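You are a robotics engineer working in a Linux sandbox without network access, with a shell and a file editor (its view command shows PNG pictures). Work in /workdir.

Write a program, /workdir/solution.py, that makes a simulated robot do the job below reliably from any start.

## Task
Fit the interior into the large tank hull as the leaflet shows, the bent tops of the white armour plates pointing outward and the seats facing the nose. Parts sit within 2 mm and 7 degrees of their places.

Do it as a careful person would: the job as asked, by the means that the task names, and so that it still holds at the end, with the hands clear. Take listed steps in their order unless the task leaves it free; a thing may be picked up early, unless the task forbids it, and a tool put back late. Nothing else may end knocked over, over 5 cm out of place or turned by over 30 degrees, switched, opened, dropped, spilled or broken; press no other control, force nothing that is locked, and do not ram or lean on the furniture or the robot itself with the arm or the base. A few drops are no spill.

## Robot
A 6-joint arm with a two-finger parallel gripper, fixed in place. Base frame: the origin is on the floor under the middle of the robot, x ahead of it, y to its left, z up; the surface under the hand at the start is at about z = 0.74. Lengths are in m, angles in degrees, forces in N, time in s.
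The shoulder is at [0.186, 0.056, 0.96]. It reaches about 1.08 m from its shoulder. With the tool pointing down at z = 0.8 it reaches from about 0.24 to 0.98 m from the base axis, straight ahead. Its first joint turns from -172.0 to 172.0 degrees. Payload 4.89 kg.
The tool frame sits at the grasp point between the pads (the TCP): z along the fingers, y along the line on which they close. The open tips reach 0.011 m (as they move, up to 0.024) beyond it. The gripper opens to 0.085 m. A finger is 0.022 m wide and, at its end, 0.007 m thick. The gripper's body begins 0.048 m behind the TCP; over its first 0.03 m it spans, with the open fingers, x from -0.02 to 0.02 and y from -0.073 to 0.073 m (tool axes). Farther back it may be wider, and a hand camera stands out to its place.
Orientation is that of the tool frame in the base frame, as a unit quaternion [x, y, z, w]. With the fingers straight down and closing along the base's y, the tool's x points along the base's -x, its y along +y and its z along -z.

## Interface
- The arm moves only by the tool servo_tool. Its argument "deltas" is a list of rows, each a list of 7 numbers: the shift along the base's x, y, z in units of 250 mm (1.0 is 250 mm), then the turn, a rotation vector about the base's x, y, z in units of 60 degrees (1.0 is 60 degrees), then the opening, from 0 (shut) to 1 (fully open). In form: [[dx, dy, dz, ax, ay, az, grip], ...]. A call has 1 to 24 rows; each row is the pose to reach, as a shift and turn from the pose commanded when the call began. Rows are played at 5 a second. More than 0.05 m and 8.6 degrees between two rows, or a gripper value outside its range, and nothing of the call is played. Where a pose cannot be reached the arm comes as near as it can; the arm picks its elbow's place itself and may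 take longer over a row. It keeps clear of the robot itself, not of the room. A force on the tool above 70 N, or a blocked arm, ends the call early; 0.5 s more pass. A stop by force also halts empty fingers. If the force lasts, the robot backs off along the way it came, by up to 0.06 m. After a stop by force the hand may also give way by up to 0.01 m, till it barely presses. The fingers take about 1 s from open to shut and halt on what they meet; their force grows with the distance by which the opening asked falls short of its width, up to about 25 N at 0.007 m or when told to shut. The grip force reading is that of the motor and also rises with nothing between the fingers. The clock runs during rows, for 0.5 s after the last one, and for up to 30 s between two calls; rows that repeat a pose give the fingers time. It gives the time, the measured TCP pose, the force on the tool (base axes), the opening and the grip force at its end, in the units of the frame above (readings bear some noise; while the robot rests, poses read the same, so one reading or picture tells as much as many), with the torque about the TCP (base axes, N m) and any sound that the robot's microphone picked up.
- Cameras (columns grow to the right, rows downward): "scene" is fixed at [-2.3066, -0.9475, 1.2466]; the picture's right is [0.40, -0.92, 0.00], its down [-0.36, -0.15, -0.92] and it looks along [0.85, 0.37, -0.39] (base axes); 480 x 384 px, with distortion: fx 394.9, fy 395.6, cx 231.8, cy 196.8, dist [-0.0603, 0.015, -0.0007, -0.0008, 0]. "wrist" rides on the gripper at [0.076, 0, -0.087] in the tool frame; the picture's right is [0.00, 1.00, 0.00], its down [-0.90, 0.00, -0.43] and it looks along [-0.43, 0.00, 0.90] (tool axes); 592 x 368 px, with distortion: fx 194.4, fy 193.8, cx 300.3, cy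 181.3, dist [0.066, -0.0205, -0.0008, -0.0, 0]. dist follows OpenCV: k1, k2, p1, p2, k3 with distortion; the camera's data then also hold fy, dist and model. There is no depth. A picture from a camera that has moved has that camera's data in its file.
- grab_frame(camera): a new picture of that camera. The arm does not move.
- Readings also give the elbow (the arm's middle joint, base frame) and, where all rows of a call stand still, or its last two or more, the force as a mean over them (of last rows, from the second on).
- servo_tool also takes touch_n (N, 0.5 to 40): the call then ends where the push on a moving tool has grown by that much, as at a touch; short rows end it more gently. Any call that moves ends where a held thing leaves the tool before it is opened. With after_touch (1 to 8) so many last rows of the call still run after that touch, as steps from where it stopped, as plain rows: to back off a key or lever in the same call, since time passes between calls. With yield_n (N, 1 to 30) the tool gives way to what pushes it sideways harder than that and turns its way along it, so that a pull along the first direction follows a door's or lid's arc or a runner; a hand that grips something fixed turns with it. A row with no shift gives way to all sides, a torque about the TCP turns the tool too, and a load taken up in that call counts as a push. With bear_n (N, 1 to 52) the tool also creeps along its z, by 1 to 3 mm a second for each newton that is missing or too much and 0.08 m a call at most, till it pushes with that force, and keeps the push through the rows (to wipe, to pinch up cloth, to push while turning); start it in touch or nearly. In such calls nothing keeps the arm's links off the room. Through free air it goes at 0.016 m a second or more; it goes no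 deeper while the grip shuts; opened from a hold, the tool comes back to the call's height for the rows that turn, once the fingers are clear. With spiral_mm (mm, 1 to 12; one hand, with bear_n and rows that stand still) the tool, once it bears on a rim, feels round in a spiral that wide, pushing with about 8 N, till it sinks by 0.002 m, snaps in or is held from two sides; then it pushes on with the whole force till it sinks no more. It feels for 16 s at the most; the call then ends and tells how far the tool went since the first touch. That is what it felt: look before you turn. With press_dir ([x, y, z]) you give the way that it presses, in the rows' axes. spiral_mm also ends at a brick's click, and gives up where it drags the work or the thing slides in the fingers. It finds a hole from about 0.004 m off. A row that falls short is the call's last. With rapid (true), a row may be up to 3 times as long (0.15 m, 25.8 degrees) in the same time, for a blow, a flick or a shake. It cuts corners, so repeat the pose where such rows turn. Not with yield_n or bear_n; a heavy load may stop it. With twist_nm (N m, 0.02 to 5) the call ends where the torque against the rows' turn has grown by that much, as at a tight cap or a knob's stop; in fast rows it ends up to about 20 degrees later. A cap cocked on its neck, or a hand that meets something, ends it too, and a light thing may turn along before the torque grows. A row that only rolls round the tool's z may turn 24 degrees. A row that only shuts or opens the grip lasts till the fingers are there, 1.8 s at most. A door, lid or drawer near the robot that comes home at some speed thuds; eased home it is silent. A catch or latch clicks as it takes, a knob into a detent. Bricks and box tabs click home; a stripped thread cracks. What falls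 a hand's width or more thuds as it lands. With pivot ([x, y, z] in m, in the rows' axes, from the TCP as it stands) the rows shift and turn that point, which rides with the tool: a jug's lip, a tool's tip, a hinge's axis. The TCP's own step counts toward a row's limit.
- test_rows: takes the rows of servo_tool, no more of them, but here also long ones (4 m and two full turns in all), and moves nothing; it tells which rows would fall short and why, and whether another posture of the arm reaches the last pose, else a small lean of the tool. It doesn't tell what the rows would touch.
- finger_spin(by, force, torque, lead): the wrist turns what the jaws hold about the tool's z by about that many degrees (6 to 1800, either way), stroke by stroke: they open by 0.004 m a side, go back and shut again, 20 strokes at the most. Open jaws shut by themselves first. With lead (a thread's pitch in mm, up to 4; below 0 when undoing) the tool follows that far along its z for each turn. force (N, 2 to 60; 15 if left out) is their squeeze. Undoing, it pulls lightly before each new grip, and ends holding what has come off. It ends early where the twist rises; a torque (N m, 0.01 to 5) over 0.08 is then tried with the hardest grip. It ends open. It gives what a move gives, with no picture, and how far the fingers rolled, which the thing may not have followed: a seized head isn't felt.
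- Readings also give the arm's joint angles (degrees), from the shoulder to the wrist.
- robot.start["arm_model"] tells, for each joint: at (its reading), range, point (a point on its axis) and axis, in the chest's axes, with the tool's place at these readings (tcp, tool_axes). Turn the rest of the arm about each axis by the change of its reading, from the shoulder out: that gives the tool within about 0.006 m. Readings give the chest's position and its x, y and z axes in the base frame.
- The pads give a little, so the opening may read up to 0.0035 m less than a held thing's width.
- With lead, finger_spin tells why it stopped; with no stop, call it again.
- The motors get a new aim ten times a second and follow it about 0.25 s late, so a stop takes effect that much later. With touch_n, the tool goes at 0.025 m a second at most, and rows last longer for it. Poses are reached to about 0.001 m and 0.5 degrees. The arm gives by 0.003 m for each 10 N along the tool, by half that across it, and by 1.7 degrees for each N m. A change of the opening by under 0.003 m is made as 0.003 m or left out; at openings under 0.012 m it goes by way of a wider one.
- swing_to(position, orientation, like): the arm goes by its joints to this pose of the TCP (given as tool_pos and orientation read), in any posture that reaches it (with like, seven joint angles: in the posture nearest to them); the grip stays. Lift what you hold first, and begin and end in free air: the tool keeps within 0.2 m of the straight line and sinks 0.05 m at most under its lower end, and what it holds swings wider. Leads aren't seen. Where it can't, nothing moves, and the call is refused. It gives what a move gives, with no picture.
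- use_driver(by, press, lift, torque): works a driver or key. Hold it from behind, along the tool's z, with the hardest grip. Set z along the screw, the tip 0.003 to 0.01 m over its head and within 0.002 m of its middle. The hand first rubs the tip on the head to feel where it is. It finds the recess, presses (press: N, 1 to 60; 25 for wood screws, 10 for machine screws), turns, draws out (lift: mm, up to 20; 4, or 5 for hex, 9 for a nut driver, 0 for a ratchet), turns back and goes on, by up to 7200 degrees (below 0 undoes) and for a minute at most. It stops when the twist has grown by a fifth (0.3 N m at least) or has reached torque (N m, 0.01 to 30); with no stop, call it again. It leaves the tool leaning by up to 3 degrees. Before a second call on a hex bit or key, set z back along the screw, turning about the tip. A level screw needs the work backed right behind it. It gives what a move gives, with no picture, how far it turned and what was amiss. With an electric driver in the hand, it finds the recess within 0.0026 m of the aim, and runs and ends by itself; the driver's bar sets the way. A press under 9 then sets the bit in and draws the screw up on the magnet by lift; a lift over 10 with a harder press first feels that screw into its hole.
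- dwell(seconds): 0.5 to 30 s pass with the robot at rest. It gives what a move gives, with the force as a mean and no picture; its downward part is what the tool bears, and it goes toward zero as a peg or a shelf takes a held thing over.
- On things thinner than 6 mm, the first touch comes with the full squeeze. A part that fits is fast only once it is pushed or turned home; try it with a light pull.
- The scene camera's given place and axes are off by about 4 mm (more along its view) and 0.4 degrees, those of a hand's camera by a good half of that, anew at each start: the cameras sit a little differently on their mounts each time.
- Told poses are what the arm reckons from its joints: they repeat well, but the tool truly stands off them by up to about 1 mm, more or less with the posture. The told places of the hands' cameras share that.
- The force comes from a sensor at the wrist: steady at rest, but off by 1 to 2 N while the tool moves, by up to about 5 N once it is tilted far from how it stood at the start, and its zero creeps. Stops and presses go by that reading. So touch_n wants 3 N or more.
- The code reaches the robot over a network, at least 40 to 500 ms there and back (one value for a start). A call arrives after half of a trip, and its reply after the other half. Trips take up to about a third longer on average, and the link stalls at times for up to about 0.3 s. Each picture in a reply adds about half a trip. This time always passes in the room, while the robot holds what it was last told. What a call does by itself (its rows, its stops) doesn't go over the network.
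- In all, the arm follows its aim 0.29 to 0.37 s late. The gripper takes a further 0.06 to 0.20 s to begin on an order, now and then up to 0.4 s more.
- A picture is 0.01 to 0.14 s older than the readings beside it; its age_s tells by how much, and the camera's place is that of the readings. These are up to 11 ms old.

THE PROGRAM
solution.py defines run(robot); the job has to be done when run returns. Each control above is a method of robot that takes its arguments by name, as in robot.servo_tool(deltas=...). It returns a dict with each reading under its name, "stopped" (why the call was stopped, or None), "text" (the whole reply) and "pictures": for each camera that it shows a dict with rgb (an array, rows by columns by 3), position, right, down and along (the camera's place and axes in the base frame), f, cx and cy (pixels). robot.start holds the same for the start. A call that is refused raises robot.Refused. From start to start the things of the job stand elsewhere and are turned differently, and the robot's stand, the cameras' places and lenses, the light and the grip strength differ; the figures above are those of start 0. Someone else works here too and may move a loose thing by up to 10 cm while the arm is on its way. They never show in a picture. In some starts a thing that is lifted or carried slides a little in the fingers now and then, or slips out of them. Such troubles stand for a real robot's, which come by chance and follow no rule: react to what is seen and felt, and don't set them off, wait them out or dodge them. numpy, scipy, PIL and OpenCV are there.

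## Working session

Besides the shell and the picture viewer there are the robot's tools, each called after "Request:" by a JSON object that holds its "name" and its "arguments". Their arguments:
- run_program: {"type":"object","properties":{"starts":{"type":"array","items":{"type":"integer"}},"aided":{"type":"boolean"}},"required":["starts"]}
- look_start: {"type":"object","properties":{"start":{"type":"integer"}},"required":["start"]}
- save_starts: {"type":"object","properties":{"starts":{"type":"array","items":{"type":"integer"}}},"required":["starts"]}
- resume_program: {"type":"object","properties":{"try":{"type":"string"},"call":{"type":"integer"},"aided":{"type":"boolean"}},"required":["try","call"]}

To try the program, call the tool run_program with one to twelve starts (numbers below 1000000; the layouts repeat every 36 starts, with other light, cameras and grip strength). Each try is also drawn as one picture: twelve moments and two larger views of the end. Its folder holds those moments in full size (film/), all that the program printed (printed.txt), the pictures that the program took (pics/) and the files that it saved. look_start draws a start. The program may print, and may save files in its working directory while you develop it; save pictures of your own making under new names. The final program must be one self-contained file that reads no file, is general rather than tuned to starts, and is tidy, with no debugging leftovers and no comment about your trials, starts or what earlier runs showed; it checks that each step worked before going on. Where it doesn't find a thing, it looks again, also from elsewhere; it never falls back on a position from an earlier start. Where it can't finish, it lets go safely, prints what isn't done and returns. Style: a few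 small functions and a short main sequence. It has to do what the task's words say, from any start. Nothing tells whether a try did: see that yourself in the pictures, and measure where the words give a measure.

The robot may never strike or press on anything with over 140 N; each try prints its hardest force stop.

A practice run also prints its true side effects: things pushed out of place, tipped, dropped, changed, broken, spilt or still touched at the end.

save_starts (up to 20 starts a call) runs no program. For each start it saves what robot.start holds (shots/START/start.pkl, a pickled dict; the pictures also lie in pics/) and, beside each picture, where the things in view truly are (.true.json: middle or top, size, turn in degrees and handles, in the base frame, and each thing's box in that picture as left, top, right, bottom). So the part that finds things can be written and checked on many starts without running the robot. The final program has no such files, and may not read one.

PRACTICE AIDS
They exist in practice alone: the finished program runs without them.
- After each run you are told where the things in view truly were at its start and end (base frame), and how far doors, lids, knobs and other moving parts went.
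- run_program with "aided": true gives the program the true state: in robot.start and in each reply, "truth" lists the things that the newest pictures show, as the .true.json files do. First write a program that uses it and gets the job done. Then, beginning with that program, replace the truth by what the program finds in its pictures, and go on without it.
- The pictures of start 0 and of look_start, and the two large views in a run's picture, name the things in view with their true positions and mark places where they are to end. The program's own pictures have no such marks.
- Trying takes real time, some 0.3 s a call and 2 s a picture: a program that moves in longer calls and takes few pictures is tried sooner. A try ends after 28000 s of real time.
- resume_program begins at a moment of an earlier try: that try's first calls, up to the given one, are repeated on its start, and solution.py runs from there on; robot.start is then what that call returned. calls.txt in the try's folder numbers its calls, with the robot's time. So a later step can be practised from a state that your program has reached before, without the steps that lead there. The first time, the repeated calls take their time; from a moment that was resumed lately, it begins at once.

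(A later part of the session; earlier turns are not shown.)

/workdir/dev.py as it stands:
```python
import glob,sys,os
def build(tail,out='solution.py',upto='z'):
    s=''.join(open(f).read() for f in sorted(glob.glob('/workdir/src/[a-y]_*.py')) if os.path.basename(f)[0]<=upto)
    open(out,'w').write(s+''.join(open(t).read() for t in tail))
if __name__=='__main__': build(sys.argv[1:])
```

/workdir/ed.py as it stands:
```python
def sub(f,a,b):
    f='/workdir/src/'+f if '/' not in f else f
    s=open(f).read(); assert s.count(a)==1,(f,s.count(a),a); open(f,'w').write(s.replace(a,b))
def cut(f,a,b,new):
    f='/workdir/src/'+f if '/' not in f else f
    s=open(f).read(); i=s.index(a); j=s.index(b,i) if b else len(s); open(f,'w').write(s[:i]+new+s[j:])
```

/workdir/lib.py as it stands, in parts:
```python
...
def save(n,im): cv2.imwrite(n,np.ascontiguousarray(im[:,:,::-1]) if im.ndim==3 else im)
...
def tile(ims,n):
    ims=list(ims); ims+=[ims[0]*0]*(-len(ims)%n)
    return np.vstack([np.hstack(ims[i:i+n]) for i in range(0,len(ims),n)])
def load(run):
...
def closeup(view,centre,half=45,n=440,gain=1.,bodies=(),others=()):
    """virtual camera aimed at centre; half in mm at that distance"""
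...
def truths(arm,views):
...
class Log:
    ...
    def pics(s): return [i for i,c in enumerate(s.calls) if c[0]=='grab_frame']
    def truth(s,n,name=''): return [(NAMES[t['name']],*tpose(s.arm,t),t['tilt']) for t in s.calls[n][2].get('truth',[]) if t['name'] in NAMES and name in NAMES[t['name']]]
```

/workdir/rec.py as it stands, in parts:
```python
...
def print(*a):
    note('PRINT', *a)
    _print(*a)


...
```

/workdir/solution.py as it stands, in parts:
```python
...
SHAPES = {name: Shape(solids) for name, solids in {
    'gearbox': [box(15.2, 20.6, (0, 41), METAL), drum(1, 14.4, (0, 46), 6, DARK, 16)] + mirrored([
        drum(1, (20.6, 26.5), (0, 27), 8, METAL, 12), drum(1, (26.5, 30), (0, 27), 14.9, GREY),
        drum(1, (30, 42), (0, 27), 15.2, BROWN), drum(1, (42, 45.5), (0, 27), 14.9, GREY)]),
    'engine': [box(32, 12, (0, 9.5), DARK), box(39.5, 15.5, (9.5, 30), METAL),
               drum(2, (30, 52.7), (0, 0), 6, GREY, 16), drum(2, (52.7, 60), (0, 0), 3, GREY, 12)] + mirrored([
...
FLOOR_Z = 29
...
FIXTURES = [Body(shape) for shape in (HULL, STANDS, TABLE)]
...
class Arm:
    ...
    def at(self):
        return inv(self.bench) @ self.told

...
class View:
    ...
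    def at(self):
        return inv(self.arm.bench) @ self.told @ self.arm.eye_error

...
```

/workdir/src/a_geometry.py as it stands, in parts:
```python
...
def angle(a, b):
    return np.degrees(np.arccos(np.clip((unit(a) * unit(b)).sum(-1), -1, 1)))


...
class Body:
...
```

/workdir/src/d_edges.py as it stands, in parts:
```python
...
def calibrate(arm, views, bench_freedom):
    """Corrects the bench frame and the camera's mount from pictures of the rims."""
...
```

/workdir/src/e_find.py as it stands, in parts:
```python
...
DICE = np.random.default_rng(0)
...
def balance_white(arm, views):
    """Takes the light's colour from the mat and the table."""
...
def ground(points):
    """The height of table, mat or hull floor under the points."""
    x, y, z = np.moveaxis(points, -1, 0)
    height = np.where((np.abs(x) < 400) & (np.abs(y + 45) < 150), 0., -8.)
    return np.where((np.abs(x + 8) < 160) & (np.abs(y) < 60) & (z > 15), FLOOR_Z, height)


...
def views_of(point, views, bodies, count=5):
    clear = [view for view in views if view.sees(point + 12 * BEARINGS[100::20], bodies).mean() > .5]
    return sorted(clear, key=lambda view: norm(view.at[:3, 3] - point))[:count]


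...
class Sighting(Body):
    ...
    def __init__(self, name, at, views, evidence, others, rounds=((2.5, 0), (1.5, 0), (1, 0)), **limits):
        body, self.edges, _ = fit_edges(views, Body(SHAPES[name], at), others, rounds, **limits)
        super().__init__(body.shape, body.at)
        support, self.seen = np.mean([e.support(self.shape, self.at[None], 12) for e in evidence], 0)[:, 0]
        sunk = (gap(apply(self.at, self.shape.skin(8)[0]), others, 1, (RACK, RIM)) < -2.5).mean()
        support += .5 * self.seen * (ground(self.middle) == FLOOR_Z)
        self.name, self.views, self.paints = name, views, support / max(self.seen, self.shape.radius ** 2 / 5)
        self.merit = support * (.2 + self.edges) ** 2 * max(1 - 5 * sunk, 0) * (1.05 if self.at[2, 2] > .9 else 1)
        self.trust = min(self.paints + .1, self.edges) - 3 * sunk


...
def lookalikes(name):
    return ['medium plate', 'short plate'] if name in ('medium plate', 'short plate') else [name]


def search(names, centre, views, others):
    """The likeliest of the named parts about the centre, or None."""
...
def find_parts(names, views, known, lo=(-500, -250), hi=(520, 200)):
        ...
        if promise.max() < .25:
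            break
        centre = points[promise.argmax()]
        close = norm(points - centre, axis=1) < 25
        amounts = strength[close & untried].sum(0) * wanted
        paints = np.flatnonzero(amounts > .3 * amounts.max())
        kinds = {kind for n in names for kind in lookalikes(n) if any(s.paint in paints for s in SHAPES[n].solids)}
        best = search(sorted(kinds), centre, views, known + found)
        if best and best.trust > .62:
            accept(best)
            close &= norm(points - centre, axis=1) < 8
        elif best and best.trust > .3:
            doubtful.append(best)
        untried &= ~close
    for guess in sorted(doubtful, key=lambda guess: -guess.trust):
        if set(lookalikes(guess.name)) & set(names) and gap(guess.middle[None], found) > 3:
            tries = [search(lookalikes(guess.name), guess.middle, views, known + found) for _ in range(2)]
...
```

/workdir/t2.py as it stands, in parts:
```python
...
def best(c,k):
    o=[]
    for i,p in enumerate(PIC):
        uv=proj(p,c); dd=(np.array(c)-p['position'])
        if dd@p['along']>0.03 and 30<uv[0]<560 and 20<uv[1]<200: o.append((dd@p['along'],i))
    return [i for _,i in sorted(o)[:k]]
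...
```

```bash
cd /workdir && cat > t.py <<'E'
from tf import *
ims=[]
for r,names,c in (('008_start3',['gearbox'],(-394,-237,10)),('009_start17',lookalikes('short plate'),(91,-138,10)),('008_start7',lookalikes('short plate'),(-192,-196,4))):
    k=10 if r<'009' else 12
    arm,views,log,extra=load(r); calibrate(arm,views[-k-4:],(5,5,1.5,2)); balance_white(arm,views[-k:]); V=views[-k:]
    T=[t for t in truths(arm,views) if t[0] in names and norm(t[1]-c)<15]; print(T)
    F=[Body(SHAPES[n],a) for n,a in pickle.load(open('runs/%s/found.pkl'%r,'rb'))[2]]; F=[f for f in F if norm(f.middle-c)>15]
    for k in range(3):
        s=search(names,np.array(c,float)+DICE.normal(size=3)*4,V,FIXTURES+F)
        if s: print(s.name,s.middle,angle(s.at[:3,2],Z),s.paints,s.edges,s.merit,len(s.views))
    ims+=([closeup(v,c,55,bodies=[s] if s else [],n=300) for v in views_of(np.array(c,float),V,FIXTURES)]+[np.zeros((300,300,3),np.uint8)]*4)[:4]
save('v/a.png',tile(ims,4))
E
python3 t.py
```

```text
[('gearbox', array([-394.03, -237.28,   10.19]), -108.0, 90)]
gearbox [-394.28 -238.21    9.78] 95.59582217338905 0.34255484 0.5801928133216476 683.1943790547512 3
gearbox [-394.09 -237.39    9.3 ] 92.19907462909092 0.31236744 0.7376623376623377 916.3390644946318 3
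gearbox [-394.12 -237.78    9.22] 91.91907687805725 0.33036703 0.6660869565217391 822.655898982455 3
[('short plate', array([  90.54, -137.98,    9.56]), -178.0, 66)]
short plate [  91.31 -138.27    9.28] 65.91330826324848 0.8360069 0.8140293637846656 1086.3010283200085 5
short plate [  91.33 -138.25    9.23] 66.02522868728748 0.8349725 0.8143322475570033 1102.3248396970935 5
short plate [  91.35 -138.26    9.18] 65.88012620973596 0.8535744 0.855072463768116 1255.7224270275412 5
[('medium plate', array([-191.55, -194.19,    7.37]), -2.0, 107)]
medium plate [-191.03 -192.4     7.75] 105.4787378791916 0.8791253 0.587281795511222 842.2377429986522 5
medium plate [-191.1  -194.83    6.69] 107.19584855788729 0.8434303 0.7558859975216853 1208.3735929586874 5
medium plate [-191.09 -194.85    6.65] 107.27267832634824 0.8457597 0.7558859975216853 1205.2377063984025 5
```

View /workdir/v/a.png

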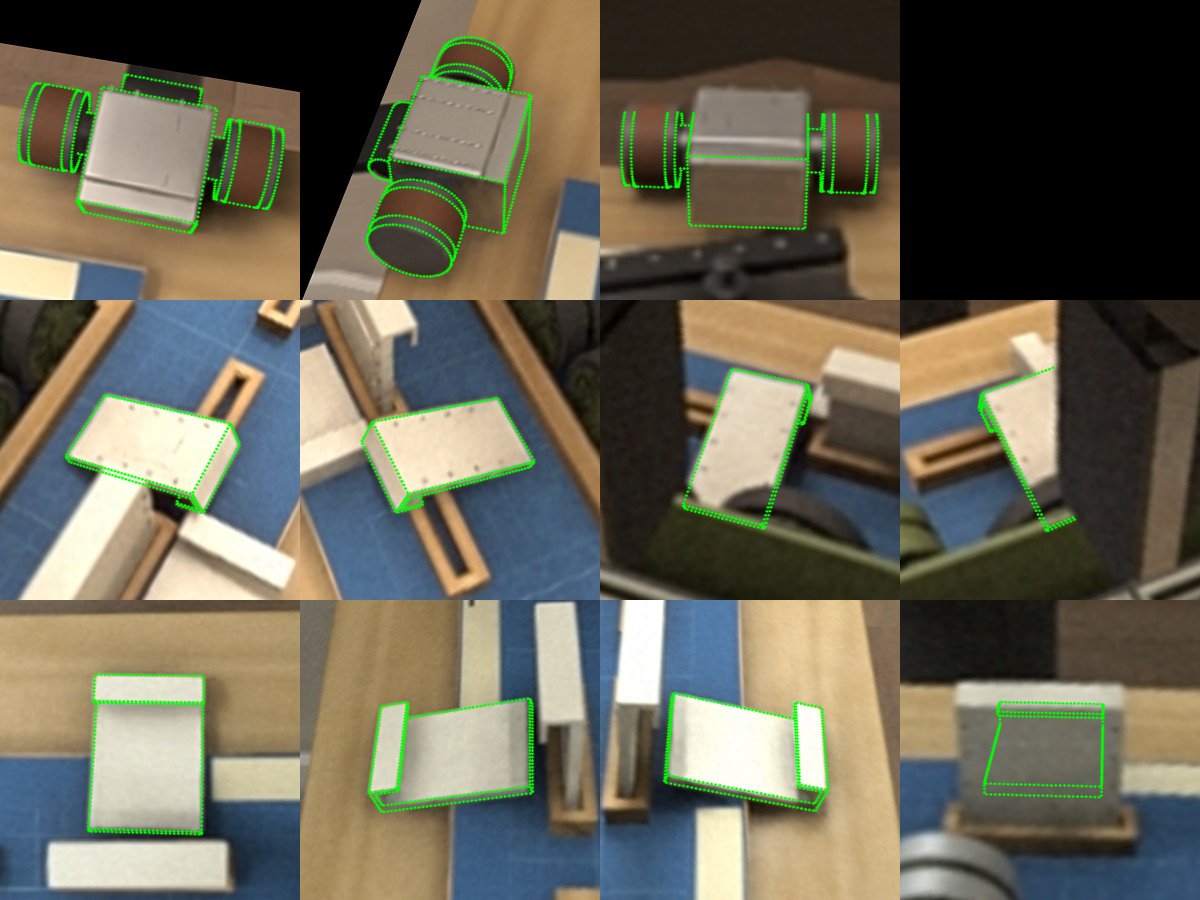

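```bash
cd /workdir && python3 - <<'E'
from ed import *
sub('e_find.py',"min(self.paints + .1, self.edges)","min(self.paints + .2, self.edges)")
sub('e_find.py',"if best and best.trust > .62:","if best and best.trust > .68:")
sub('e_find.py',"support += .5 * self.seen","support += .45 * self.seen")
E
python3 dev.py rec.py
```

```text
(no output)
```

Request:
{"name": "run_program", "arguments": {"starts": [4,7,11,13,2,9], "aided": true}}

```text
start 4: the program ran to its end; ended at 1983 s after 998 calls; force stops 0; side effects: none; picture: runs/014_start4/film.png
truly, at the start (base frame, m): model gearbox middle [0.73, -0.327, 0.774], turned 141.0 degrees; model engine middle [0.696, -0.223, 0.778], turned 171.0 degrees; fan bulkhead middle [0.707, -0.431, 0.775], turned -135.0 degrees; engine bulkhead middle [0.36, -0.778, 0.775], turned -135.0 degrees; model radiator middle [0.768, -0.365, 0.776], turned -135.0 degrees; floor locker middle [0.186, -0.898, 0.75], turned -49.0 degrees; crew seat middle [0.294, -0.87, 0.77], turned -17.0 degrees; long inner armour plate middle [0.538, -0.34, 0.776], turned 45.0 degrees; medium inner armour plate middle [0.221, -0.671, 0.754], turned -89.0 degrees; short inner armour plate middle [0.471, -0.334, 0.752], turned -122.0 degrees; model radiator middle [0.806, -0.403, 0.776], turned -135.0 degrees; floor locker middle [0.256, -0.974, 0.75], turned -63.0 degrees; crew seat middle [0.346, -0.9, 0.77], turned -80.0 degrees; long inner armour plate middle [0.384, -0.512, 0.776], turned -135.0 degrees; medium inner armour plate middle [0.344, -0.465, 0.752], turned 138.0 degrees; short inner armour plate middle [0.314, -0.603, 0.761], turned 59.0 degrees
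truly, at the end (base frame, m): model gearbox middle [0.616, -0.487, 0.802], turned 45.0 degrees; model engine middle [0.556, -0.546, 0.806], turned 45.0 degrees; round air cleaner middle [0.556, -0.546, 0.835], turned -123.0 degrees; fan bulkhead middle [0.594, -0.509, 0.803], turned -135.0 degrees; engine bulkhead middle [0.519, -0.584, 0.803], turned -135.0 degrees; model radiator middle [0.587, -0.578, 0.804], turned -135.0 degrees; floor locker middle [0.495, -0.607, 0.786], turned 45.0 degrees; long inner armour plate middle [0.456, -0.572, 0.804], turned 45.0 degrees; medium inner armour plate middle [0.419, -0.609, 0.804], turned 45.0 degrees; short inner armour plate middle [0.463, -0.714, 0.804], turned -135.0 degrees; model radiator middle [0.525, -0.516, 0.804], turned -135.0 degrees; floor locker middle [0.466, -0.637, 0.786], turned 45.0 degrees; crew seat middle [0.443, -0.689, 0.798], turned -135.0 degrees; long inner armour plate middle [0.531, -0.646, 0.804], turned -135.0 degrees; medium inner armour plate middle [0.493, -0.684, 0.804], turned -135.0 degrees; short inner armour plate middle [0.489, -0.491, 0.805], turned 134.0 degrees
the seat is not where it was
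the medium plate is not where it was
the medium plate did not go into its place
the arm was stopped on its way
no way was found to take the short plate
no way was found to take the short plate
no way was found to take the short plate
no way was found to take the short plate
no way was found to take the short plate
Traceback (most recent call last):
  File "solution.py", line 1434, in run
    _run(DEBUG['rec'])
    ~~~~^^^^^^^^^^^^^^
  File "solution.py", line 1367, in run
    part = fit(arm, scene, name, goals)
  File "solution.py", line 1349, in fit
    raise Trouble(f'the {name} could not be fitted')
<run_path>.Trouble: the short plate could not be fitted

start 7: the program ran to its end; ended at 1924 s after 939 calls; force stops 0; side effects: none; picture: runs/014_start7/film.png
truly, at the start (base frame, m): model gearbox middle [0.561, -0.278, 0.774], turned -135.0 degrees; model engine middle [0.645, -0.255, 0.778], turned 78.0 degrees; fan bulkhead middle [0.636, -0.431, 0.775], turned -135.0 degrees; engine bulkhead middle [0.29, -0.778, 0.775], turned -135.0 degrees; model radiator middle [0.697, -0.365, 0.776], turned -135.0 degrees; floor locker middle [0.301, -0.853, 0.758], turned -162.0 degrees; long inner armour plate middle [0.467, -0.34, 0.776], turned 45.0 degrees; medium inner armour plate middle [0.153, -0.628, 0.754], turned 161.0 degrees; short inner armour plate middle [0.578, -0.223, 0.754], turned 3.0 degrees; model radiator middle [0.735, -0.403, 0.776], turned -135.0 degrees; floor locker middle [0.189, -0.784, 0.758], turned -74.0 degrees; crew seat middle [0.24, -0.827, 0.77], turned 145.0 degrees; long inner armour plate middle [0.313, -0.512, 0.776], turned -135.0 degrees; medium inner armour plate middle [0.443, -0.314,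 0.755], turned -137.0 degrees; short inner armour plate middle [0.392, -0.449, 0.755], turned 157.0 degrees
truly, at the end (base frame, m): model gearbox middle [0.547, -0.486, 0.802], turned -135.0 degrees; model engine middle [0.487, -0.546, 0.806], turned -135.0 degrees; round air cleaner middle [0.487, -0.546, 0.835], turned -56.0 degrees; fan bulkhead middle [0.525, -0.508, 0.803], turned -135.0 degrees; engine bulkhead middle [0.45, -0.583, 0.803], turned -135.0 degrees; model radiator middle [0.518, -0.577, 0.804], turned -135.0 degrees; floor locker middle [0.426, -0.607, 0.786], turned 45.0 degrees; crew seat middle [0.345, -0.658, 0.798], turned -135.0 degrees; long inner armour plate middle [0.388, -0.571, 0.804], turned 45.0 degrees; medium inner armour plate middle [0.424, -0.683, 0.804], turned -135.0 degrees; short inner armour plate middle [0.394, -0.713, 0.804], turned -135.0 degrees; model radiator middle [0.456, -0.515, 0.804], turned -135.0 degrees; floor locker middle [0.396, -0.636, 0.786], turned -135.0 degrees; crew seat middle [0.374, -0.688, 0.798], turned -135.0 degrees; long inner armour plate middle [0.462, -0.645, 0.804], turned -135.0 degrees; medium inner armour plate middle [0.35, -0.608, 0.804], turned 45.0 degrees
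the short plate was not gripped well
the fingers met something at the medium plate
the fingers met something at the medium plate
the fingers met something at the medium plate
the medium plate is not where it was

start 11: the program ran to its end; ended at 1668 s after 718 calls; force stops 0; side effects: none; picture: runs/014_start11/film.png
truly, at the start (base frame, m): model gearbox middle [0.672, -0.182, 0.774], turned -86.0 degrees; model engine middle [0.686, -0.283, 0.778], turned -135.0 degrees; round air cleaner middle [0.081, -0.684, 0.754], turned 145.0 degrees; fan bulkhead middle [0.672, -0.396, 0.775], turned -135.0 degrees; engine bulkhead middle [0.325, -0.742, 0.775], turned -135.0 degrees; model radiator middle [0.733, -0.33, 0.776], turned -135.0 degrees; floor locker middle [0.325, -0.82, 0.758], turned 89.0 degrees; crew seat middle [0.202, -0.788, 0.77], turned 109.0 degrees; medium inner armour plate middle [0.132, -0.64, 0.754], turned 32.0 degrees; model radiator middle [0.771, -0.368, 0.776], turned -135.0 degrees; floor locker middle [0.165, -0.864, 0.75], turned 40.0 degrees; crew seat middle [0.252, -0.651, 0.77], turned -125.0 degrees; long inner armour plate middle [0.349, -0.476, 0.776], turned -135.0 degrees; medium inner armour plate middle [0.359, -0.388, 0.753], turned -123.0 degrees; short inner armour plate middle [0.326, -0.419, 0.753], turned 76.0 degrees
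truly, at the end (base frame, m): model engine middle [0.522, -0.51, 0.806], turned 45.0 degrees; fan bulkhead middle [0.56, -0.473, 0.803], turned -135.0 degrees; engine bulkhead middle [0.485, -0.547, 0.803], turned -135.0 degrees; model radiator middle [0.552, -0.542, 0.804], turned -135.0 degrees; floor locker middle [0.461, -0.571, 0.786], turned -135.0 degrees; crew seat middle [0.379, -0.622, 0.798], turned -135.0 degrees; medium inner armour plate middle [0.15, -0.672, 0.754], turned -132.0 degrees; model radiator middle [0.491, -0.479, 0.804], turned -135.0 degrees; floor locker middle [0.431, -0.6, 0.786], turned -135.0 degrees; crew seat middle [0.409, -0.652, 0.798], turned -135.0 degrees; long inner armour plate middle [0.496, -0.609, 0.804], turned -135.0 degrees; medium inner armour plate middle [0.448, -0.639, 0.799], turned 45.0 degrees; short inner armour plate middle [0.324, -0.418, 0.753], turned 75.0 degrees; hull project board middle [0.449, -0.52, 0.75], turned -135.0 degrees; large tank hull middle [0.48, -0.551, 0.783], turned -135.0 degrees; duster middle [0.049, -1.056, 0.756], its own corners [[-0.038, -1.06, 0.741], [-0.015, -0.981, 0.743], [0.123, -1.104, 0.741], [0.046, -1.151, 0.741]], 27% lying open
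no way was found to take the engine bulkhead
no way was found to take the engine bulkhead
no way was found to take the engine bulkhead
the long plate was not gripped well
the medium plate did not go into its place
ath), **options)
           ~~~~~~~~~^^^^^^^^^^^^^^^^^^^^^^^^^^^
  File "solution.py", line 390, in play
    if not self.read(self.robot.servo_tool(deltas=deltas.tolist(), **options)):
                     ~~~~~~~~~~~~~~~~~~~~~^^^^^^^^^^^^^^^^^^^^^^^^^^^^^^^^^^^
  File "solution.py", line 1394, in call
    reply = getattr(self.robot, name)(**kw)
    return self._answer()
           ~~~~~~~~~~~~^^
Refused: row 1 steps farther than a row can; nothing moved

start 13: the program ran to its end; ended at 1598 s after 667 calls; force stops 0; side effects: none; picture: runs/014_start13/film.png
truly, at the start (base frame, m): model gearbox middle [0.721, -0.353, 0.774], turned 58.0 degrees; model engine middle [0.813, -0.293, 0.776], turned 24.0 degrees; round air cleaner middle [0.226, -0.718, 0.754], turned 142.0 degrees; fan bulkhead middle [0.742, -0.467, 0.775], turned -135.0 degrees; engine bulkhead middle [0.396, -0.813, 0.775], turned -135.0 degrees; model radiator middle [0.803, -0.4, 0.776], turned -135.0 degrees; floor locker middle [0.214, -0.797, 0.758], turned -174.0 degrees; crew seat middle [0.218, -0.911, 0.762], turned -105.0 degrees; long inner armour plate middle [0.573, -0.375, 0.776], turned 45.0 degrees; medium inner armour plate middle [0.252, -0.665, 0.754], turned 119.0 degrees; model radiator middle [0.841, -0.438, 0.776], turned -135.0 degrees; floor locker middle [0.355, -0.946, 0.758], turned -49.0 degrees; crew seat middle [0.265, -0.879, 0.77], turned 103.0 degrees; long inner armour plate middle [0.42, -0.547, 0.776], turned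 -135.0 degrees; medium inner armour plate middle [0.474, -0.412, 0.753], turned -83.0 degrees; short inner armour plate middle [0.286, -0.602, 0.753], turned -135.0 degrees
truly, at the end (base frame, m): model gearbox middle [0.652, -0.521, 0.802], turned 45.0 degrees; model engine middle [0.592, -0.581, 0.806], turned 45.0 degrees; round air cleaner middle [0.592, -0.581, 0.835], turned 121.0 degrees; fan bulkhead middle [0.63, -0.543, 0.803], turned -135.0 degrees; engine bulkhead middle [0.555, -0.618, 0.803], turned -135.0 degrees; model radiator middle [0.623, -0.612, 0.804], turned -135.0 degrees; floor locker middle [0.501, -0.671, 0.786], turned -135.0 degrees; crew seat middle [0.449, -0.693, 0.798], turned -135.0 degrees; long inner armour plate middle [0.501, -0.615, 0.799], turned -135.0 degrees; medium inner armour plate middle [0.529, -0.717, 0.804], turned -135.0 degrees; short inner armour plate middle [0.663, -0.24, 0.754], turned -93.0 degrees; model radiator middle [0.561, -0.549, 0.804], turned 45.0 degrees; floor locker middle [0.531, -0.642, 0.786], turned -135.0 degrees; crew seat middle [0.479, -0.722, 0.798], turned -135.0 degrees; long inner armour plate middle [0.566, -0.68, 0.804], turned -135.0 degrees; medium inner armour plate middle [0.474, -0.411, 0.753], turned -83.0 degrees
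the arm was stopped on its way
no way was found to take the engine bulkhead
no way was found to take the engine bulkhead
no way was found to take the engine bulkhead
no way was found to take the engine bulkhead
no way was found to take the engine bulkhead
the arm was stopped on its way
no way was found to take the long plate
no way was found to take the long plate
the fingers met something at the long plate
no way was found to take the long plate
no way was found to take the long plate
no way was found to take the long plate
Traceback (most recent call last):
  File "solution.py", line 1434, in run
    _run(DEBUG['rec'])
    ~~~~^^^^^^^^^^^^^^
  File "solution.py", line 1367, in run
    part = fit(arm, scene, name, goals)
  File "solution.py", line 1349, in fit
    raise Trouble(f'the {name} could not be fitted')
<run_path>.Trouble: the long plate could not be fitted

start 2: the program ran to its end; ended at 1078 s after 486 calls; force stops 0; side effects: none; picture: runs/014_start2/film.png
truly, at the start (base frame, m): model gearbox middle [0.636, -0.161, 0.774], turned -17.0 degrees; model engine middle [0.591, -0.057, 0.778], turned -10.0 degrees; fan bulkhead middle [0.636, -0.29, 0.775], turned -135.0 degrees; engine bulkhead middle [0.29, -0.636, 0.775], turned -135.0 degrees; model radiator middle [0.697, -0.224, 0.776], turned -135.0 degrees; floor locker middle [0.06, -0.708, 0.75], turned -135.0 degrees; crew seat middle [0.125, -0.772, 0.762], turned -130.0 degrees; long inner armour plate middle [0.467, -0.199, 0.776], turned 45.0 degrees; medium inner armour plate middle [0.378, -0.237, 0.751], turned -79.0 degrees; short inner armour plate middle [0.236, -0.357, 0.752], turned -139.0 degrees; model radiator middle [0.735, -0.262, 0.776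], turned -135.0 degrees; floor locker middle [0.138, -0.684, 0.758], turned 169.0 degrees; crew seat middle [0.163, -0.602, 0.77], turned -92.0 degrees; long inner armour plate middle [0.313, -0.37, 0.776], turned -135.0 degrees; medium inner armour plate middle [0.288, -0.337, 0.754], turned -29.0 degrees; large tank hull middle [0.445, -0.446, 0.783], turned -135.0 degrees
truly, at the end (base frame, m): model engine middle [0.486, -0.403, 0.806], turned 45.0 degrees; round air cleaner middle [0.487, -0.403, 0.835], turned -142.0 degrees; engine bulkhead middle [0.451, -0.438, 0.803], turned 45.0 degrees; model radiator middle [0.517, -0.434, 0.804], turned 45.0 degrees; floor locker middle [0.395, -0.493, 0.786], turned -135.0 degrees; crew seat middle [0.344, -0.515, 0.798], turned -135.0 degrees; long inner armour plate middle [0.445, -0.496, 0.806], turned -135.0 degrees; short inner armour plate middle [0.235, -0.356, 0.752], turned -138.0 degrees; model radiator middle [0.455, -0.372, 0.804], turned -135.0 degrees; floor locker middle [0.425, -0.464, 0.786], turned -135.0 degrees; crew seat middle [0.374, -0.545, 0.798], turned -135.0 degrees; long inner armour plate middle [0.447, -0.486, 0.794], turned 45.0 degrees; medium inner armour plate middle [0.288, -0.337, 0.754], turned -29.0 degrees; short inner armour plate middle [0.169, -0.445, 0.754], turned 99.0 degrees; large tank hull middle [0.445, -0.444, 0.783], turned -135.0 degrees; hull leaflet middle [0.575, -0.69, 0.873], turned -147.0 degrees
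no way was found to take the long plate
no way was found to take the long plate
the long plate did not go into its place
no way was found to take the long plate
no way was found to take the long plate
no way was found to take the long plate
Traceback (most recent call last):
  File "solution.py", line 1434, in run
    _run(DEBUG['rec'])
    ~~~~^^^^^^^^^^^^^^
  File "solution.py", line 1367, in run
    part = fit(arm, scene, name, goals)
  File "solution.py", line 1349, in fit
    raise Trouble(f'the {name} could not be fitted')
<run_path>.Trouble: the long plate could not be fitted

start 9: the program ran to its end; ended at 744 s after 374 calls; force stops 0; side effects: none; picture: runs/014_start9/film.png
truly, at the start (base frame, m): model gearbox middle [0.596, -0.243, 0.774], turned -135.0 degrees; model engine middle [0.691, -0.241, 0.778], turned -31.0 degrees; fan bulkhead middle [0.672, -0.396, 0.775], turned -135.0 degrees; engine bulkhead middle [0.325, -0.743, 0.775], turned -135.0 degrees; model radiator middle [0.732, -0.33, 0.776], turned -135.0 degrees; floor locker middle [0.266, -0.772, 0.758], turned -158.0 degrees; long inner armour plate middle [0.502, -0.305, 0.776], turned 45.0 degrees; medium inner armour plate middle [0.129, -0.699, 0.754], turned -134.0 degrees; short inner armour plate middle [0.577, -0.272, 0.754], turned -134.0 degrees; model radiator middle [0.771, -0.368, 0.776], turned -135.0 degrees; floor locker middle [0.336, -0.864, 0.756], turned -7.0 degrees; crew seat middle [0.227, -0.942, 0.762], turned -6.0 degrees; long inner armour plate middle [0.349, -0.476, 0.776], turned -135.0 degrees; medium inner armour plate middle [0.279, -0.534, 0.755], turned 42.0 degrees; short inner armour plate middle [0.325, -0.42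, 0.753], turned -13.0 degrees
truly, at the end (base frame, m): model gearbox middle [0.582, -0.451, 0.802], turned -135.0 degrees; model engine middle [0.522, -0.511, 0.806], turned -135.0 degrees; round air cleaner middle [0.522, -0.511, 0.835], turned 129.0 degrees; fan bulkhead middle [0.56, -0.473, 0.803], turned -135.0 degrees; engine bulkhead middle [0.485, -0.548, 0.803], turned -135.0 degrees; model radiator middle [0.553, -0.542, 0.804], turned 45.0 degrees; floor locker middle [0.461, -0.571, 0.786], turned 45.0 degrees; crew seat middle [0.409, -0.653, 0.798], turned -135.0 degrees; medium inner armour plate middle [0.129, -0.699, 0.754], turned -134.0 degrees; model radiator middle [0.491, -0.48, 0.804], turned 45.0 degrees; floor locker middle [0.431, -0.601, 0.786], turned 45.0 degrees; crew seat middle [0.38, -0.623, 0.798], turned -135.0 degrees; long inner armour plate middle [0.496, -0.609, 0.804], turned -135.0 degrees; medium inner armour plate middle [0.279, -0.534, 0.755], turned 42.0 degrees; short inner armour plate middle [0.325, -0.42, 0.753], turned -13.0 degrees; hull project board middle [0.449, -0.52, 0.75], turned -135.0 degrees
the seat is not where it was
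the fingers met something at the medium plate
ath), **options)
           ~~~~~~~~~^^^^^^^^^^^^^^^^^^^^^^^^^^^
  File "solution.py", line 390, in play
    if not self.read(self.robot.servo_tool(deltas=deltas.tolist(), **options)):
                     ~~~~~~~~~~~~~~~~~~~~~^^^^^^^^^^^^^^^^^^^^^^^^^^^^^^^^^^^
  File "solution.py", line 1394, in call
    reply = getattr(self.robot, name)(**kw)
    return self._answer()
           ~~~~~~~~~~~~^^
Refused: row 1 steps farther than a row can; nothing moved
```

```bash
cd /workdir && cat > sh.py <<'E'
import sys,re
def short(l):
    l=re.sub(r'\s+',' ',l.strip()); l=re.sub(r'\[ ','[',l); l=re.sub(r' \]',']',l); l=re.sub(r'(\d)\. ',r'\1 ',l); l=re.sub(r'(\d)\.\]',r'\1]',l)
    for a,b in (('medium plate','mP'),('short plate','sP'),('long plate','lP'),('engine bulkhead','eB'),('fan bulkhead','fB'),('air cleaner','air'),('radiator','rad'),(' [0 0 0] None',''),('p0.','p.'),('e0.','e.'),('0.','.')):
        l=l.replace(a,b) if a!='0.' else re.sub(r'(?<![\d.])0\.(?=\d)','.',l)
    return re.sub(r'^(\d+) \d+s ',r'\1 ',l)
if __name__=='__main__':
    run=sys.argv[1]; lo=int(sys.argv[2]) if len(sys.argv)>2 else 0; hi=int(sys.argv[3]) if len(sys.argv)>3 else 10**9
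    pat=sys.argv[4] if len(sys.argv)>4 else '.'
    for l in open('runs/%s/notes.txt'%run):
        m=re.match(r'(\d+) \d+s ',l)
        if m and lo<=int(m[1])<=hi and re.search(pat,l): print(short(l)[:int(sys.argv[5]) if len(sys.argv)>5 else 260])
E
python3 sh.py 014_start7 0 9999 'plan|SEATED|PRINT|STOP|cpu'
```

```text
43 plan <gearbox [-300.1 -136.7 26.3] t1 p.83 e.66> [-300,-136 d0 w34 L1 h-90 c1.5] [-143,0 d5 w34 L0 h-90 c1.5] n2
60 SEATED <gearbox [-143.1 -0 54.3] t0 p.82 e.70> [-.1 -0 -.7] [-.2 -.1 -.1]
64 plan <engine [-376.1 -93.8 30] t0 p.86 e.80> [-376,-94 d0 w46 L0 h-147 c1.6] [-58,0 d5 w46 L0 h0 c1.6] n2
83 SEATED <engine [-58.8 -.3 57.6] t0 p.60 e.85> [-.8 -.3 -1.4] [.1 .4 .1]
87 plan <air [371.5 -121.7 6.8] t1 p.98 e.98> [371,-121 d0 w34 L1 h-114 c1.9] [-58,0 d7 w34 L0 h-0 c1.9] n2
104 SEATED <air [-58.2 -.1 87.7] t1 p1.19 e.93> [-.2 -.1 -.8] [-.1 .7 .1]
108 plan <rad [-335 21.6 27.4] t1 p.85 e.85> [-334,22 d0 w10 L1 h-0 c1.7] [-58,44 d7 w10 L0 h180 c1.9] n2
126 plan <rad [-58.7 46.8 55.9] t6 p.84 e.72> [-59,49 d0 w10 L12 h-1 c1.8] [-58,44 d7 w10 L11 h0 c1.8] n2
147 plan <rad [-54.7 41 59.7] t11 p.86 e.54> [-50,38 d0 w10 L11 h-0 c1.8] [-58,44 d7 w10 L0 h180 c1.8] n2
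166 SEATED <rad [-58 44.6 55.9] t3 p.84 e.58> [-0 .6 -.7] [3 .3 0]
170 plan <rad [-334.8 75.3 27.1] t1 p.81 e.74> [-334,74 d0 w10 L1 h-180 c1.7] [-58,-44 d7 w10 L0 h180 c1.9] n2
188 SEATED <rad [-57.9 -44.5 55] t0 p.83 e.65> [.1 -.5 -1.6] [.1 -.3 .6]
192 plan <locker [289.8 86.4 11.1] t0 p.94 e.90> [289,86 d0 w22 L0 h-117 c1.8] [28,0 d5 w22 L0 h90 c1.8] n2
215 SEATED <locker [28.2 -.6 38] t0 p.80 e.89> [.2 -.6 -1.4] [-.2 -.2 .2]
223 plan <locker [263.3 -66.7 10.8] t0 p.89 e.91> [263,-66 d0 w22 L0 h-26 c1.8] [70,0 d5 w22 L0 h-90 c1.8] n2
241 SEATED <locker [70.4 -.3 38.6] t1 p.84 e.95> [.4 -.3 -.9] [-.3 -.9 -.2]
245 plan <seat [314.7 24.4 22.5] t1 p.77 e.79> [314,24 d0 w26 L1 h99 c1.8] [122,21 d5 w26 L0 h180 c1.8] n2
264 SEATED <seat [121.8 20.7 50.2] t1 p1.02 e.68> [-.2 -.3 -.8] [.3 .7 -1.1]
268 plan <seat [437.7 119.5 13.2] t0 p.64 e.74> [437,119 d0 w26 L34 h10 c2.3] [122,-21 d5 w26 L34 h180 c3.6] n6
287 SEATED <seat [122 -21.4 50.6] t2 p1.00 e.65> [-0 -.4 -.4] [-.3 1.6 -.2]
291 plan <eB [244.9 25.6 27.9] t0 p.83 e.83> [245,25 d0 w4 L11 h90 c1.6] [-6,0 d8 w4 L11 h90 c1.8] n2
308 SEATED <eB [-6.7 -.4 55.2] t1 p.85 e.65> [-.7 -.4 -.8] [-.2 1.2 .2]
312 plan <fB [-244.6 25.2 27] t0 p.78 e.87> [-244,25 d0 w4 L0 h-90 c2.2] [-112,0 d8 w4 L0 h-90 c2.7] n4
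331 SEATED <fB [-112.1 .7 54.9] t1 p.99 e.83> [-.1 .7 -1.1] [-.1 -.5 -.1]
335 plan <lP [39.7 -145.4 27.3] t8 p.84 e.92> [39,-153 d0 w13 L13 h2 c1.8] [30,46 d8 w13 L11 h0 c1.7] n2
353 plan <lP [31.8 53.5 57.2] t3 p.90 e.46> [32,48 d0 w13 L3 h-4 c1.7] [30,46 d8 w13 L0 h0 c1.7] n2
390 plan <lP [28 53.1 59.4] t12 p.94 e.82> [22,47 d0 w13 L12 h179 c1.7] [30,46 d8 w13 L0 h180 c1.7] n2
409 plan <lP [30 54.6 55.7] t4 p1.02 e.66> [29,52 d0 w13 L11 h-1 c1.7] [30,46 d8 w13 L11 h0 c1.7] n2
428 plan <lP [30.7 51.4 56.1] t6 p.91 e.64> [31,44 d0 w13 L6 h-1 c1.8] [30,46 d8 w13 L0 h0 c1.7] n2
446 plan <lP [29.8 52.3 55.1] t5 p.96 e.91> [29,45 d0 w13 L5 h180 c1.8] [30,46 d8 w13 L0 h180 c1.7] n2
467 SEATED <lP [29.8 51.1 55.7] t0 p1.04 e.94> [-.2 .7 -1.3] [.2 -0 0]
471 plan <mP [236.1 -177.6 5.8] t89 p.93 e.78> [261,-165 d0 w56 L1 h116 c4.8] [320,-122 d0 w56 L0 h-180 c3.7] [320,-122 d0 w40 L56 h90 c3.6] [40,-153 d10 w40 L34 h90 c4.3] [40,-153 d10 w13 L0 h180 c1.6] [83,46 d8 w13 L0 h180 c1.8] n40
488 plan <mP [319.5 -150 6] t89 p.99 e.90> [319,-122 d0 w40 L55 h91 c3.6] [40,-153 d10 w40 L34 h90 c4.3] [40,-153 d10 w13 L0 h180 c1.6] [83,46 d8 w13 L0 h180 c1.8] n4
505 plan <mP [39.9 -147.7 27.4] t2 p.75 e.93> [39,-152 d0 w13 L2 h-0 c1.6] [83,46 d8 w13 L0 h0 c1.8] n2
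527 SEATED <mP [82.2 50.7 55.7] t0 p.89 e.83> [-.8 .3 -1.3] [.3 .2 -.1]
531 plan <sP [-60.1 -135.3 7.6] t90 p.91 e.71> [-86,-145 d0 w30 L11 h-158 c3.7] [348,-150 d0 w30 L0 h-0 c4.4] [348,-150 d0 w30 L57 h0 c3.6] [-40,-153 d10 w30 L23 h-90 c3.2] [-40,-153 d10 w13 L0 h180 c1.7] [126,46 d8 w13 L0 h180 c1.8] n31
550 plan <sP [320 -150 3] t79 p.99 e.71> [348,-149 d0 w30 L56 h1 c3.6] [-40,-153 d10 w30 L23 h-90 c3.2] [-40,-153 d10 w13 L0 h180 c1.7] [126,46 d8 w13 L0 h180 c1.8] n23
568 plan <sP [-40.7 -145.2 26.9] t7 p.80 e.90> [-40,-153 d0 w13 L14 h179 c1.7] [126,46 d8 w13 L11 h180 c1.8] n2
589 plan <sP [126.4 50.7 55.7] t8 p1.08 e.68> [127,51 d0 w13 L8 h-3 c1.9] [126,46 d8 w13 L0 h180 c1.8] n2
608 plan <sP [128.2 32.9 56.9] t10 p.98 e.54> [129,32 d0 w13 L17 h0 c1.8] [126,46 d8 w13 L11 h180 c1.8] n2 [0 12 0] None
616 PRINT the sP was not gripped well
620 plan <sP [128.2 40.3 58.2] t5 p.80 e.53> [128,47 d0 w13 L24 h-6 c1.9] [126,46 d8 w13 L23 h180 c2.1] n2
639 plan <mP [113.6 47.7 55.3] t2 p.77 e.71> [113,42 d0 w13 L11 h179 c2.3] [40,-153 d10 w13 L11 h180 c2.3] n9 [-3.5 -3.5 0] None
656 plan <sP [-350.8 -163.6 6.2] t89 p.91 e.78> [-369,-184 d0 w30 L44 h-133 c3.2] [115,-153 d10 w30 L45 h-90 c5.9] [115,-153 d10 w13 L0 h-0 c1.8] [126,46 d8 w13 L0 h180 c1.9] n5
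675 plan <sP [113.3 -157.6 27.3] t0 p.89 e.90> [113,-153 d0 w13 L0 h180 c1.7] [126,46 d8 w13 L0 h0 c2.0] n2
694 SEATED <sP [125.4 51.4 55.6] t1 p.96 e.83> [-.6 1 -1.4] [-.6 .5 .2]
698 plan <lP [-190.1 -160.3 26.6] t7 p.51 e.96> [-190,-152 d0 w13 L13 h-1 c1.7] [30,-46 d8 w13 L11 h-0 c1.7] n2
718 SEATED <lP [28.9 -50.4 55.6] t1 p.82 e.97> [-1.1 0 -1.4] [.5 -0 -.1]
722 plan <mP [-191.2 -195.6 7.3] t105 p.94 e.80> [-191,-167 d0 w40 L4 h-90 c2.0] [-359,-130 d0 w40 L11 h-45 c2.0] [-359,-130 d0 w40 L56 h135 c3.6] [-190,-153 d10 w40 L34 h-90 c4.3] [-190,-153 d10 w13 L0 h-0 c1.6] [83,-46 d8 w13 L0 h-0 c1.8] n6
739 plan <mP [-340.9 -149.6 6.1] t89 p.97 e.75> [-360,-129 d0 w40 L55 h135 c3.6] [-190,-153 d10 w40 L34 h-90 c4.3] [-190,-153 d10 w13 L0 h-0 c1.6] [83,-46 d8 w13 L0 h-0 c1.8] n4
745 PRINT the fingers met something at the mP
749 plan <mP [-340.7 -149.9 5.6] t89 p.96 e.85> [-360,-130 d0 w40 L55 h135 c3.9] [-190,-153 d10 w40 L34 h-90 c4.6] [-190,-153 d10 w13 L0 h-0 c1.6] [83,-46 d8 w13 L0 h-0 c1.8] n4
754 PRINT the fingers met something at the mP
758 plan <mP [-340.6 -149.7 6] t89 p.95 e.79> [-360,-130 d0 w40 L55 h134 c3.7] [-190,-153 d10 w40 L34 h-90 c4.4] [-190,-153 d10 w13 L0 h-180 c1.8] [83,-46 d8 w13 L0 h-180 c1.8] n4
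763 PRINT the fingers met something at the mP
768 plan <mP [-340.9 -149.5 5.9] t89 p.96 e.84> [-360,-129 d0 w40 L44 h135 c3.7] [-245,25 d10 w40 L45 h180 c6.3] [-245,25 d10 w13 L0 h-90 c2.0] [83,-46 d8 w13 L0 h-0 c2.0] n5
786 plan <mP [-251.5 26 27.8] t5 p.87 e.70> [-245,28 d0 w13 L5 h-89 c2.2] [83,-46 d8 w13 L0 h-0 c2.1] n2
808 plan <mP [81.3 -50.9 55.5] t1 p.80 e.93> [81,-46 d0 w13 L1 h180 c2.1] [83,-46 d8 w13 L0 h-180 c2.1] n2
830 SEATED <mP [82.6 -50.4 55.6] t1 p.83 e.93> [-.4 0 -1.4] [.8 -.1 -.3]
834 plan <sP [34.6 -145.3 26.6] t7 p.87 e.82> [34,-153 d0 w13 L14 h1 c1.7] [126,-46 d8 w13 L11 h-180 c1.8] n2
853 plan <sP [126.5 -50.5 55.6] t4 p1.00 e.66> [127,-53 d0 w13 L10 h-178 c1.8] [126,-46 d8 w13 L11 h-0 c1.9] n2
871 plan <mP [122.9 -40.9 55.9] t5 p.78 e.57> [123,-47 d0 w13 L13 h-176 c2.0] [-190,-153 d10 w13 L11 h180 c1.9] n7
874 PRINT the mP is not where it was
878 plan <mP [122.3 -43 55.6] t8 p.71 e.52> [122,-51 d0 w13 L14 h-178 c2.6] [-190,-153 d10 w13 L11 h180 c2.3] n10
895 plan <sP [-183.1 -146.7 27.1] t3 p.83 e.90> [-182,-152 d0 w13 L3 h180 c1.8] [126,-46 d8 w13 L0 h-0 c2.0] n2
916 plan <sP [124.6 -52 56.5] t4 p.91 e.70> [124,-45 d0 w13 L4 h-0 c1.9] [126,-46 d8 w13 L0 h-0 c2.0] n2
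937 SEATED <sP [125.4 -50.3 55.5] t1 p.92 e.85> [-.6 .1 -1.5] [.8 .5 .4]
939 cpu 323.13
```

```bash
cd /workdir && cat > an.py <<'E'
from lib import *
def tr(L,n,name,c):
    """truth nearest to c among pictures up to call n"""
    for k in [k for k in L.pics() if k<=n][::-1][:2]:
        T=[t for t in L.truth(k) if t[0] in lookalikes(name) and norm(t[1]-c)<25]
        if T: return min(T,key=lambda t:norm(t[1]-c))
if __name__=='__main__':
  for run in sys.argv[1:]:
    L=Log(run); out=[]
    for n,kind,S in L.notes:
        if kind=='check' and len(S)==3:
            name=S[0][0]; B=[Body(SHAPES[a],b) for a,b in S]; t=tr(L,n,name,B[0].middle)
            if t is None: continue
            errs=[(norm(b.middle-t[1]),abs(angle(b.at[:3,2],Z)-t[3]),s[0]==t[0]) for b,s in zip(B,S)]
            inh=ground(B[0].middle)==FLOOR_Z
            if inh or max(errs[1][0],errs[2][0])>2.3 or max(errs[1][1],errs[2][1])>4:
                print(run[4:],n,name[:9],'H' if inh else '-',t[1].round(1),'t%d'%t[3],' | '.join('%.1f %.0f%s'%(e[0],e[1],'' if e[2] else ' X') for e in errs))
E
python3 an.py 014_start7; python3 sh.py 014_start7 108 128;  python3 sh.py 014_start7 335 392
```

```text
start7 60 gearbox H [-142.9    0.3   54.2] t0 0.4 0 | 0.4 0 | 0.5 0
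start7 83 engine H [-58.    0.3  58.2] t0 0.4 0 | 1.2 0 | 1.2 0
start7 104 air clean H [-58.    0.3  87.2] t0 0.9 0 | 0.7 1 | 23.3 98
start7 126 radiator H [-58.7  44.9  56.2] t0 2.0 0 | 1.6 1 | 2.0 6
start7 147 radiator H [-55.9  44.9  60.2] t6 3.9 6 | 3.9 5 | 4.1 5
start7 166 radiator H [-58.7  43.5  56.2] t0 1.0 0 | 1.3 3 | 6.7 9
start7 188 radiator H [-58.7 -44.2  56.2] t0 1.3 0 | 1.4 0 | 2.3 1
start7 215 locker H [28.3  0.4 38.2] t0 1.6 0 | 1.0 0 | 2.1 2
start7 241 locker H [70.  -0.3 38.2] t0 0.8 0 | 0.6 1 | 0.6 1
start7 245 seat - [314.6  25.4  22.2] t0 0.9 1 | 1.0 1 | 2.5 7
start7 264 seat H [121.6  21.7  50.2] t0 3.3 0 | 1.0 1 | 2.1 6
start7 287 seat H [121.6 -20.7  50.2] t0 1.3 0 | 0.8 2 | 4.4 4
start7 308 engine bu H [-6.4 -0.3 55.2] t0 1.1 0 | 0.3 1 | 1.5 3
start7 331 fan bulkh H [-112.5    1.    55.2] t0 1.2 0 | 0.5 0 | 0.5 1
start7 353 long plat H [29.6 52.7 56.2] t5 2.4 5 | 2.5 4 | 2.5 2
start7 390 long plat H [27.5 53.4 60.2] t12 3.2 12 | 4.6 11 | 1.0 0
start7 409 long plat H [30.3 52.  56.2] t3 2.3 3 | 3.2 3 | 2.7 1
start7 428 long plat H [29.6 52.7 56.2] t5 2.6 5 | 2.0 3 | 1.7 1
start7 446 long plat H [29.6 52.7 56.2] t5 2.2 5 | 2.5 4 | 1.2 0
start7 467 long plat H [29.6 51.3 56.2] t1 1.1 1 | 0.6 1 | 0.6 1
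start7 527 medium pl H [82.  51.4 56.2] t0 1.0 0 | 0.8 0 | 4.5 12
start7 568 short pla - [ -40.9 -145.3   27.2] t7 3.4 7 | 3.3 5 | 0.3 0
start7 589 short pla H [125.8  52.8  56.2] t5 2.4 5 | 1.4 4 | 2.2 3
start7 608 short pla H [127.2  44.3  54.2] t15 6.7 14 | 5.2 13 | 11.8 5
start7 620 short pla H [126.5  45.   54.2] t15 12.6 5 | 12.0 8 | 6.3 10
start7 639 short pla H [118.   46.4  56.2] t4 9.9 4 | 9.2 1 | 4.7 2 X
start7 694 short pla H [125.1  52.1  56.2] t1 1.4 1 | 1.0 0 | 4.6 0 X
start7 718 long plat H [ 29.  -49.8  56.2] t0 0.8 0 | 0.8 1 | 2.9 5
start7 722 medium pl - [-191.5 -197.1    6.2] t106 2.4 1 | 1.9 1 | 4.3 24
start7 808 medium pl H [ 81.3 -49.8  56.2] t1 1.6 1 | 1.3 0 | 2.0 3
start7 830 medium pl H [ 82.  -50.5  56.2] t0 0.7 0 | 0.8 1 | 0.9 4
start7 853 short pla H [125.2 -51.1  56.2] t2 1.9 2 | 1.6 0 | 1.6 2
start7 871 short pla H [128.  -44.1  54.2] t15 7.6 15 | 7.4 15 | 6.3 10 X
start7 878 medium pl H [128.  -44.1  54.2] t15 6.3 10 X | 6.0 7 X | 5.1 3
start7 895 medium pl - [-183.  -146.1   28.2] t3 7.1 3 X | 5.5 1 X | 1.2 0
start7 916 short pla H [124.5 -51.9  56.2] t5 1.7 5 | 1.8 5 | 0.4 1
start7 937 short pla H [125.2 -49.7  56.2] t0 0.7 0 | 0.9 1 | 1.1 0
108 check <rad [-334.8 75 26.9] t1 p.68 e.82> -> <rad [-334.8 75.1 27.1] t0 p.78 e.73>
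108 check <rad [-334.5 21 27] t0 p.75 e.81> -> <rad [-334.9 21.5 27.4] t1 p.86 e.85> <rad [-335 21.6 27.4] t1 p.85 e.85>
108 plan <rad [-335 21.6 27.4] t1 p.85 e.85> [-334,22 d0 w10 L1 h-0 c1.7] [-58,44 d7 w10 L0 h180 c1.9] n2
110 before <rad [-335 21.6 27.4] t1 p.85 e.85> <rad [-334.9 21.6 27.4] t1 p.85 e.82> <rad [-334.9 21.6 27.4] t1 p.84 e.72>
111 reached [-.5 .1 .1] [.5 .3 -.1]
114 lifted True 10 9.90 [1 .6 -.7]
117 in hand <rad [-58.2 44.8 127] t0 p.24 e.51> <rad [-57.9 44.8 127] t1 p.23 e.58> [-.4 .1 -.1] .45 9.90
118 hover [.3 -0 -.2]
120 landed [0 0] [-.4 -.7 -1.5] [-1.4 -1.5 .9]
126 check <rad [-58.3 43.3 55.1] t0 p.85 e.85> -> <rad [-58.4 43.5 55.4] t1 p.78 e.69> <rad [-58.7 46.8 55.9] t6 p.84 e.72>
126 plan <rad [-58.7 46.8 55.9] t6 p.84 e.72> [-59,49 d0 w10 L12 h-1 c1.8] [-58,44 d7 w10 L11 h0 c1.8] n2
335 check <lP [39.9 -146.5 27.9] t4 p.82 e.90> -> <lP [39.6 -145.7 27.3] t4 p.86 e.46> <lP [39.7 -145.4 27.3] t8 p.84 e.92>
335 plan <lP [39.7 -145.4 27.3] t8 p.84 e.92> [39,-153 d0 w13 L13 h2 c1.8] [30,46 d8 w13 L11 h0 c1.7] n2
337 before <lP [39.7 -145.4 27.3] t8 p.84 e.92> <lP [39.8 -145.4 27.7] t7 p.86 e.93> <lP [39.8 -145.5 27.7] t7 p.94 e.98>
338 reached [-.7 -.1 -.1] [-.1 .5 -.8]
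341 lifted True 12.80 13.30 [-.4 .4 -1.1]
343 in hand <lP [29.5 50.6 127.1] t0 p.71 e.84> <lP [29.6 50.7 125.5] t0 p.70 e.89> [-.1 .1 1.6] .08 12.90
344 hover [1.2 -.4 .4]
346 landed [0 0] [-.2 .1 6.2] [.5 -.1 -.6]
347 pushed [-.3 -0 -.6] [1 -.5 2.6]
353 check <lP [29.7 50.3 56.4] t0 p.84 e.92> -> <lP [30.3 50.4 55.6] t1 p.80 e.41> <lP [31.8 53.5 57.2] t3 p.90 e.46>
353 plan <lP [31.8 53.5 57.2] t3 p.90 e.46> [32,48 d0 w13 L3 h-4 c1.7] [30,46 d8 w13 L0 h0 c1.7] n2
355 before <lP [31.8 53.5 57.2] t3 p.90 e.46> <lP [30.7 54.3 55.5] t2 p.93 e.59> <lP [30.8 54.5 55.5] t2 p1.01 e.60>
356 reached [-.8 -0 -.3] [-.1 .4 -.3]
359 lifted True 12.80 13.30 [.1 -.1 -.8]
361 in hand <lP [29.8 50.2 127] t0 p.71 e.53> <lP [25.8 50.2 123.9] t6 p.73 e.57> [-4 0 3.1] -5.70 13.30
362 hover [.1 -.2 -.6]
364 landed [0 0] [-.3 .5 7.2] [.2 -.5 -.7]
366 landed [-.9 0] [-.3 -0 7.6] [.3 0 -.7]
368 landed [0 -.9] [.1 -.6 7.4] [-.5 .5 -.1]
370 landed [0 .9] [-.1 .8 6] [0 .1 -.8]
371 pushed [.3 1.3 4.9] [-.5 .3 -1]
373 landed [.9 0] [1.2 .7 7.1] [0 .2 -.8]
375 landed [-.9 -.9] [-1.3 -1.5 8.3] [-.1 0 -.2]
377 landed [-.9 .9] [-.5 .2 7.3] [.4 -.1 -1]
379 landed [.9 -.9] [.7 -.6 7.2] [.5 -.1 -1.3]
381 landed [.9 .9] [.8 .5 7.6] [-.2 -.4 -.9]
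383 landed [-1.8 0] [-1.5 .5 3.3] [.2 -.7 -.3]
384 pushed [-1 .5 2.3] [-1.8 -1.2 7]
390 check <lP [29.1 50.9 59.4] t0 p.90 e.46> -> <lP [29.3 50.7 57] t1 p.86 e.33> <lP [28 53.1 59.4] t12 p.94 e.82>
390 plan <lP [28 53.1 59.4] t12 p.94 e.82> [22,47 d0 w13 L12 h179 c1.7] [30,46 d8 w13 L0 h180 c1.7] n2
```

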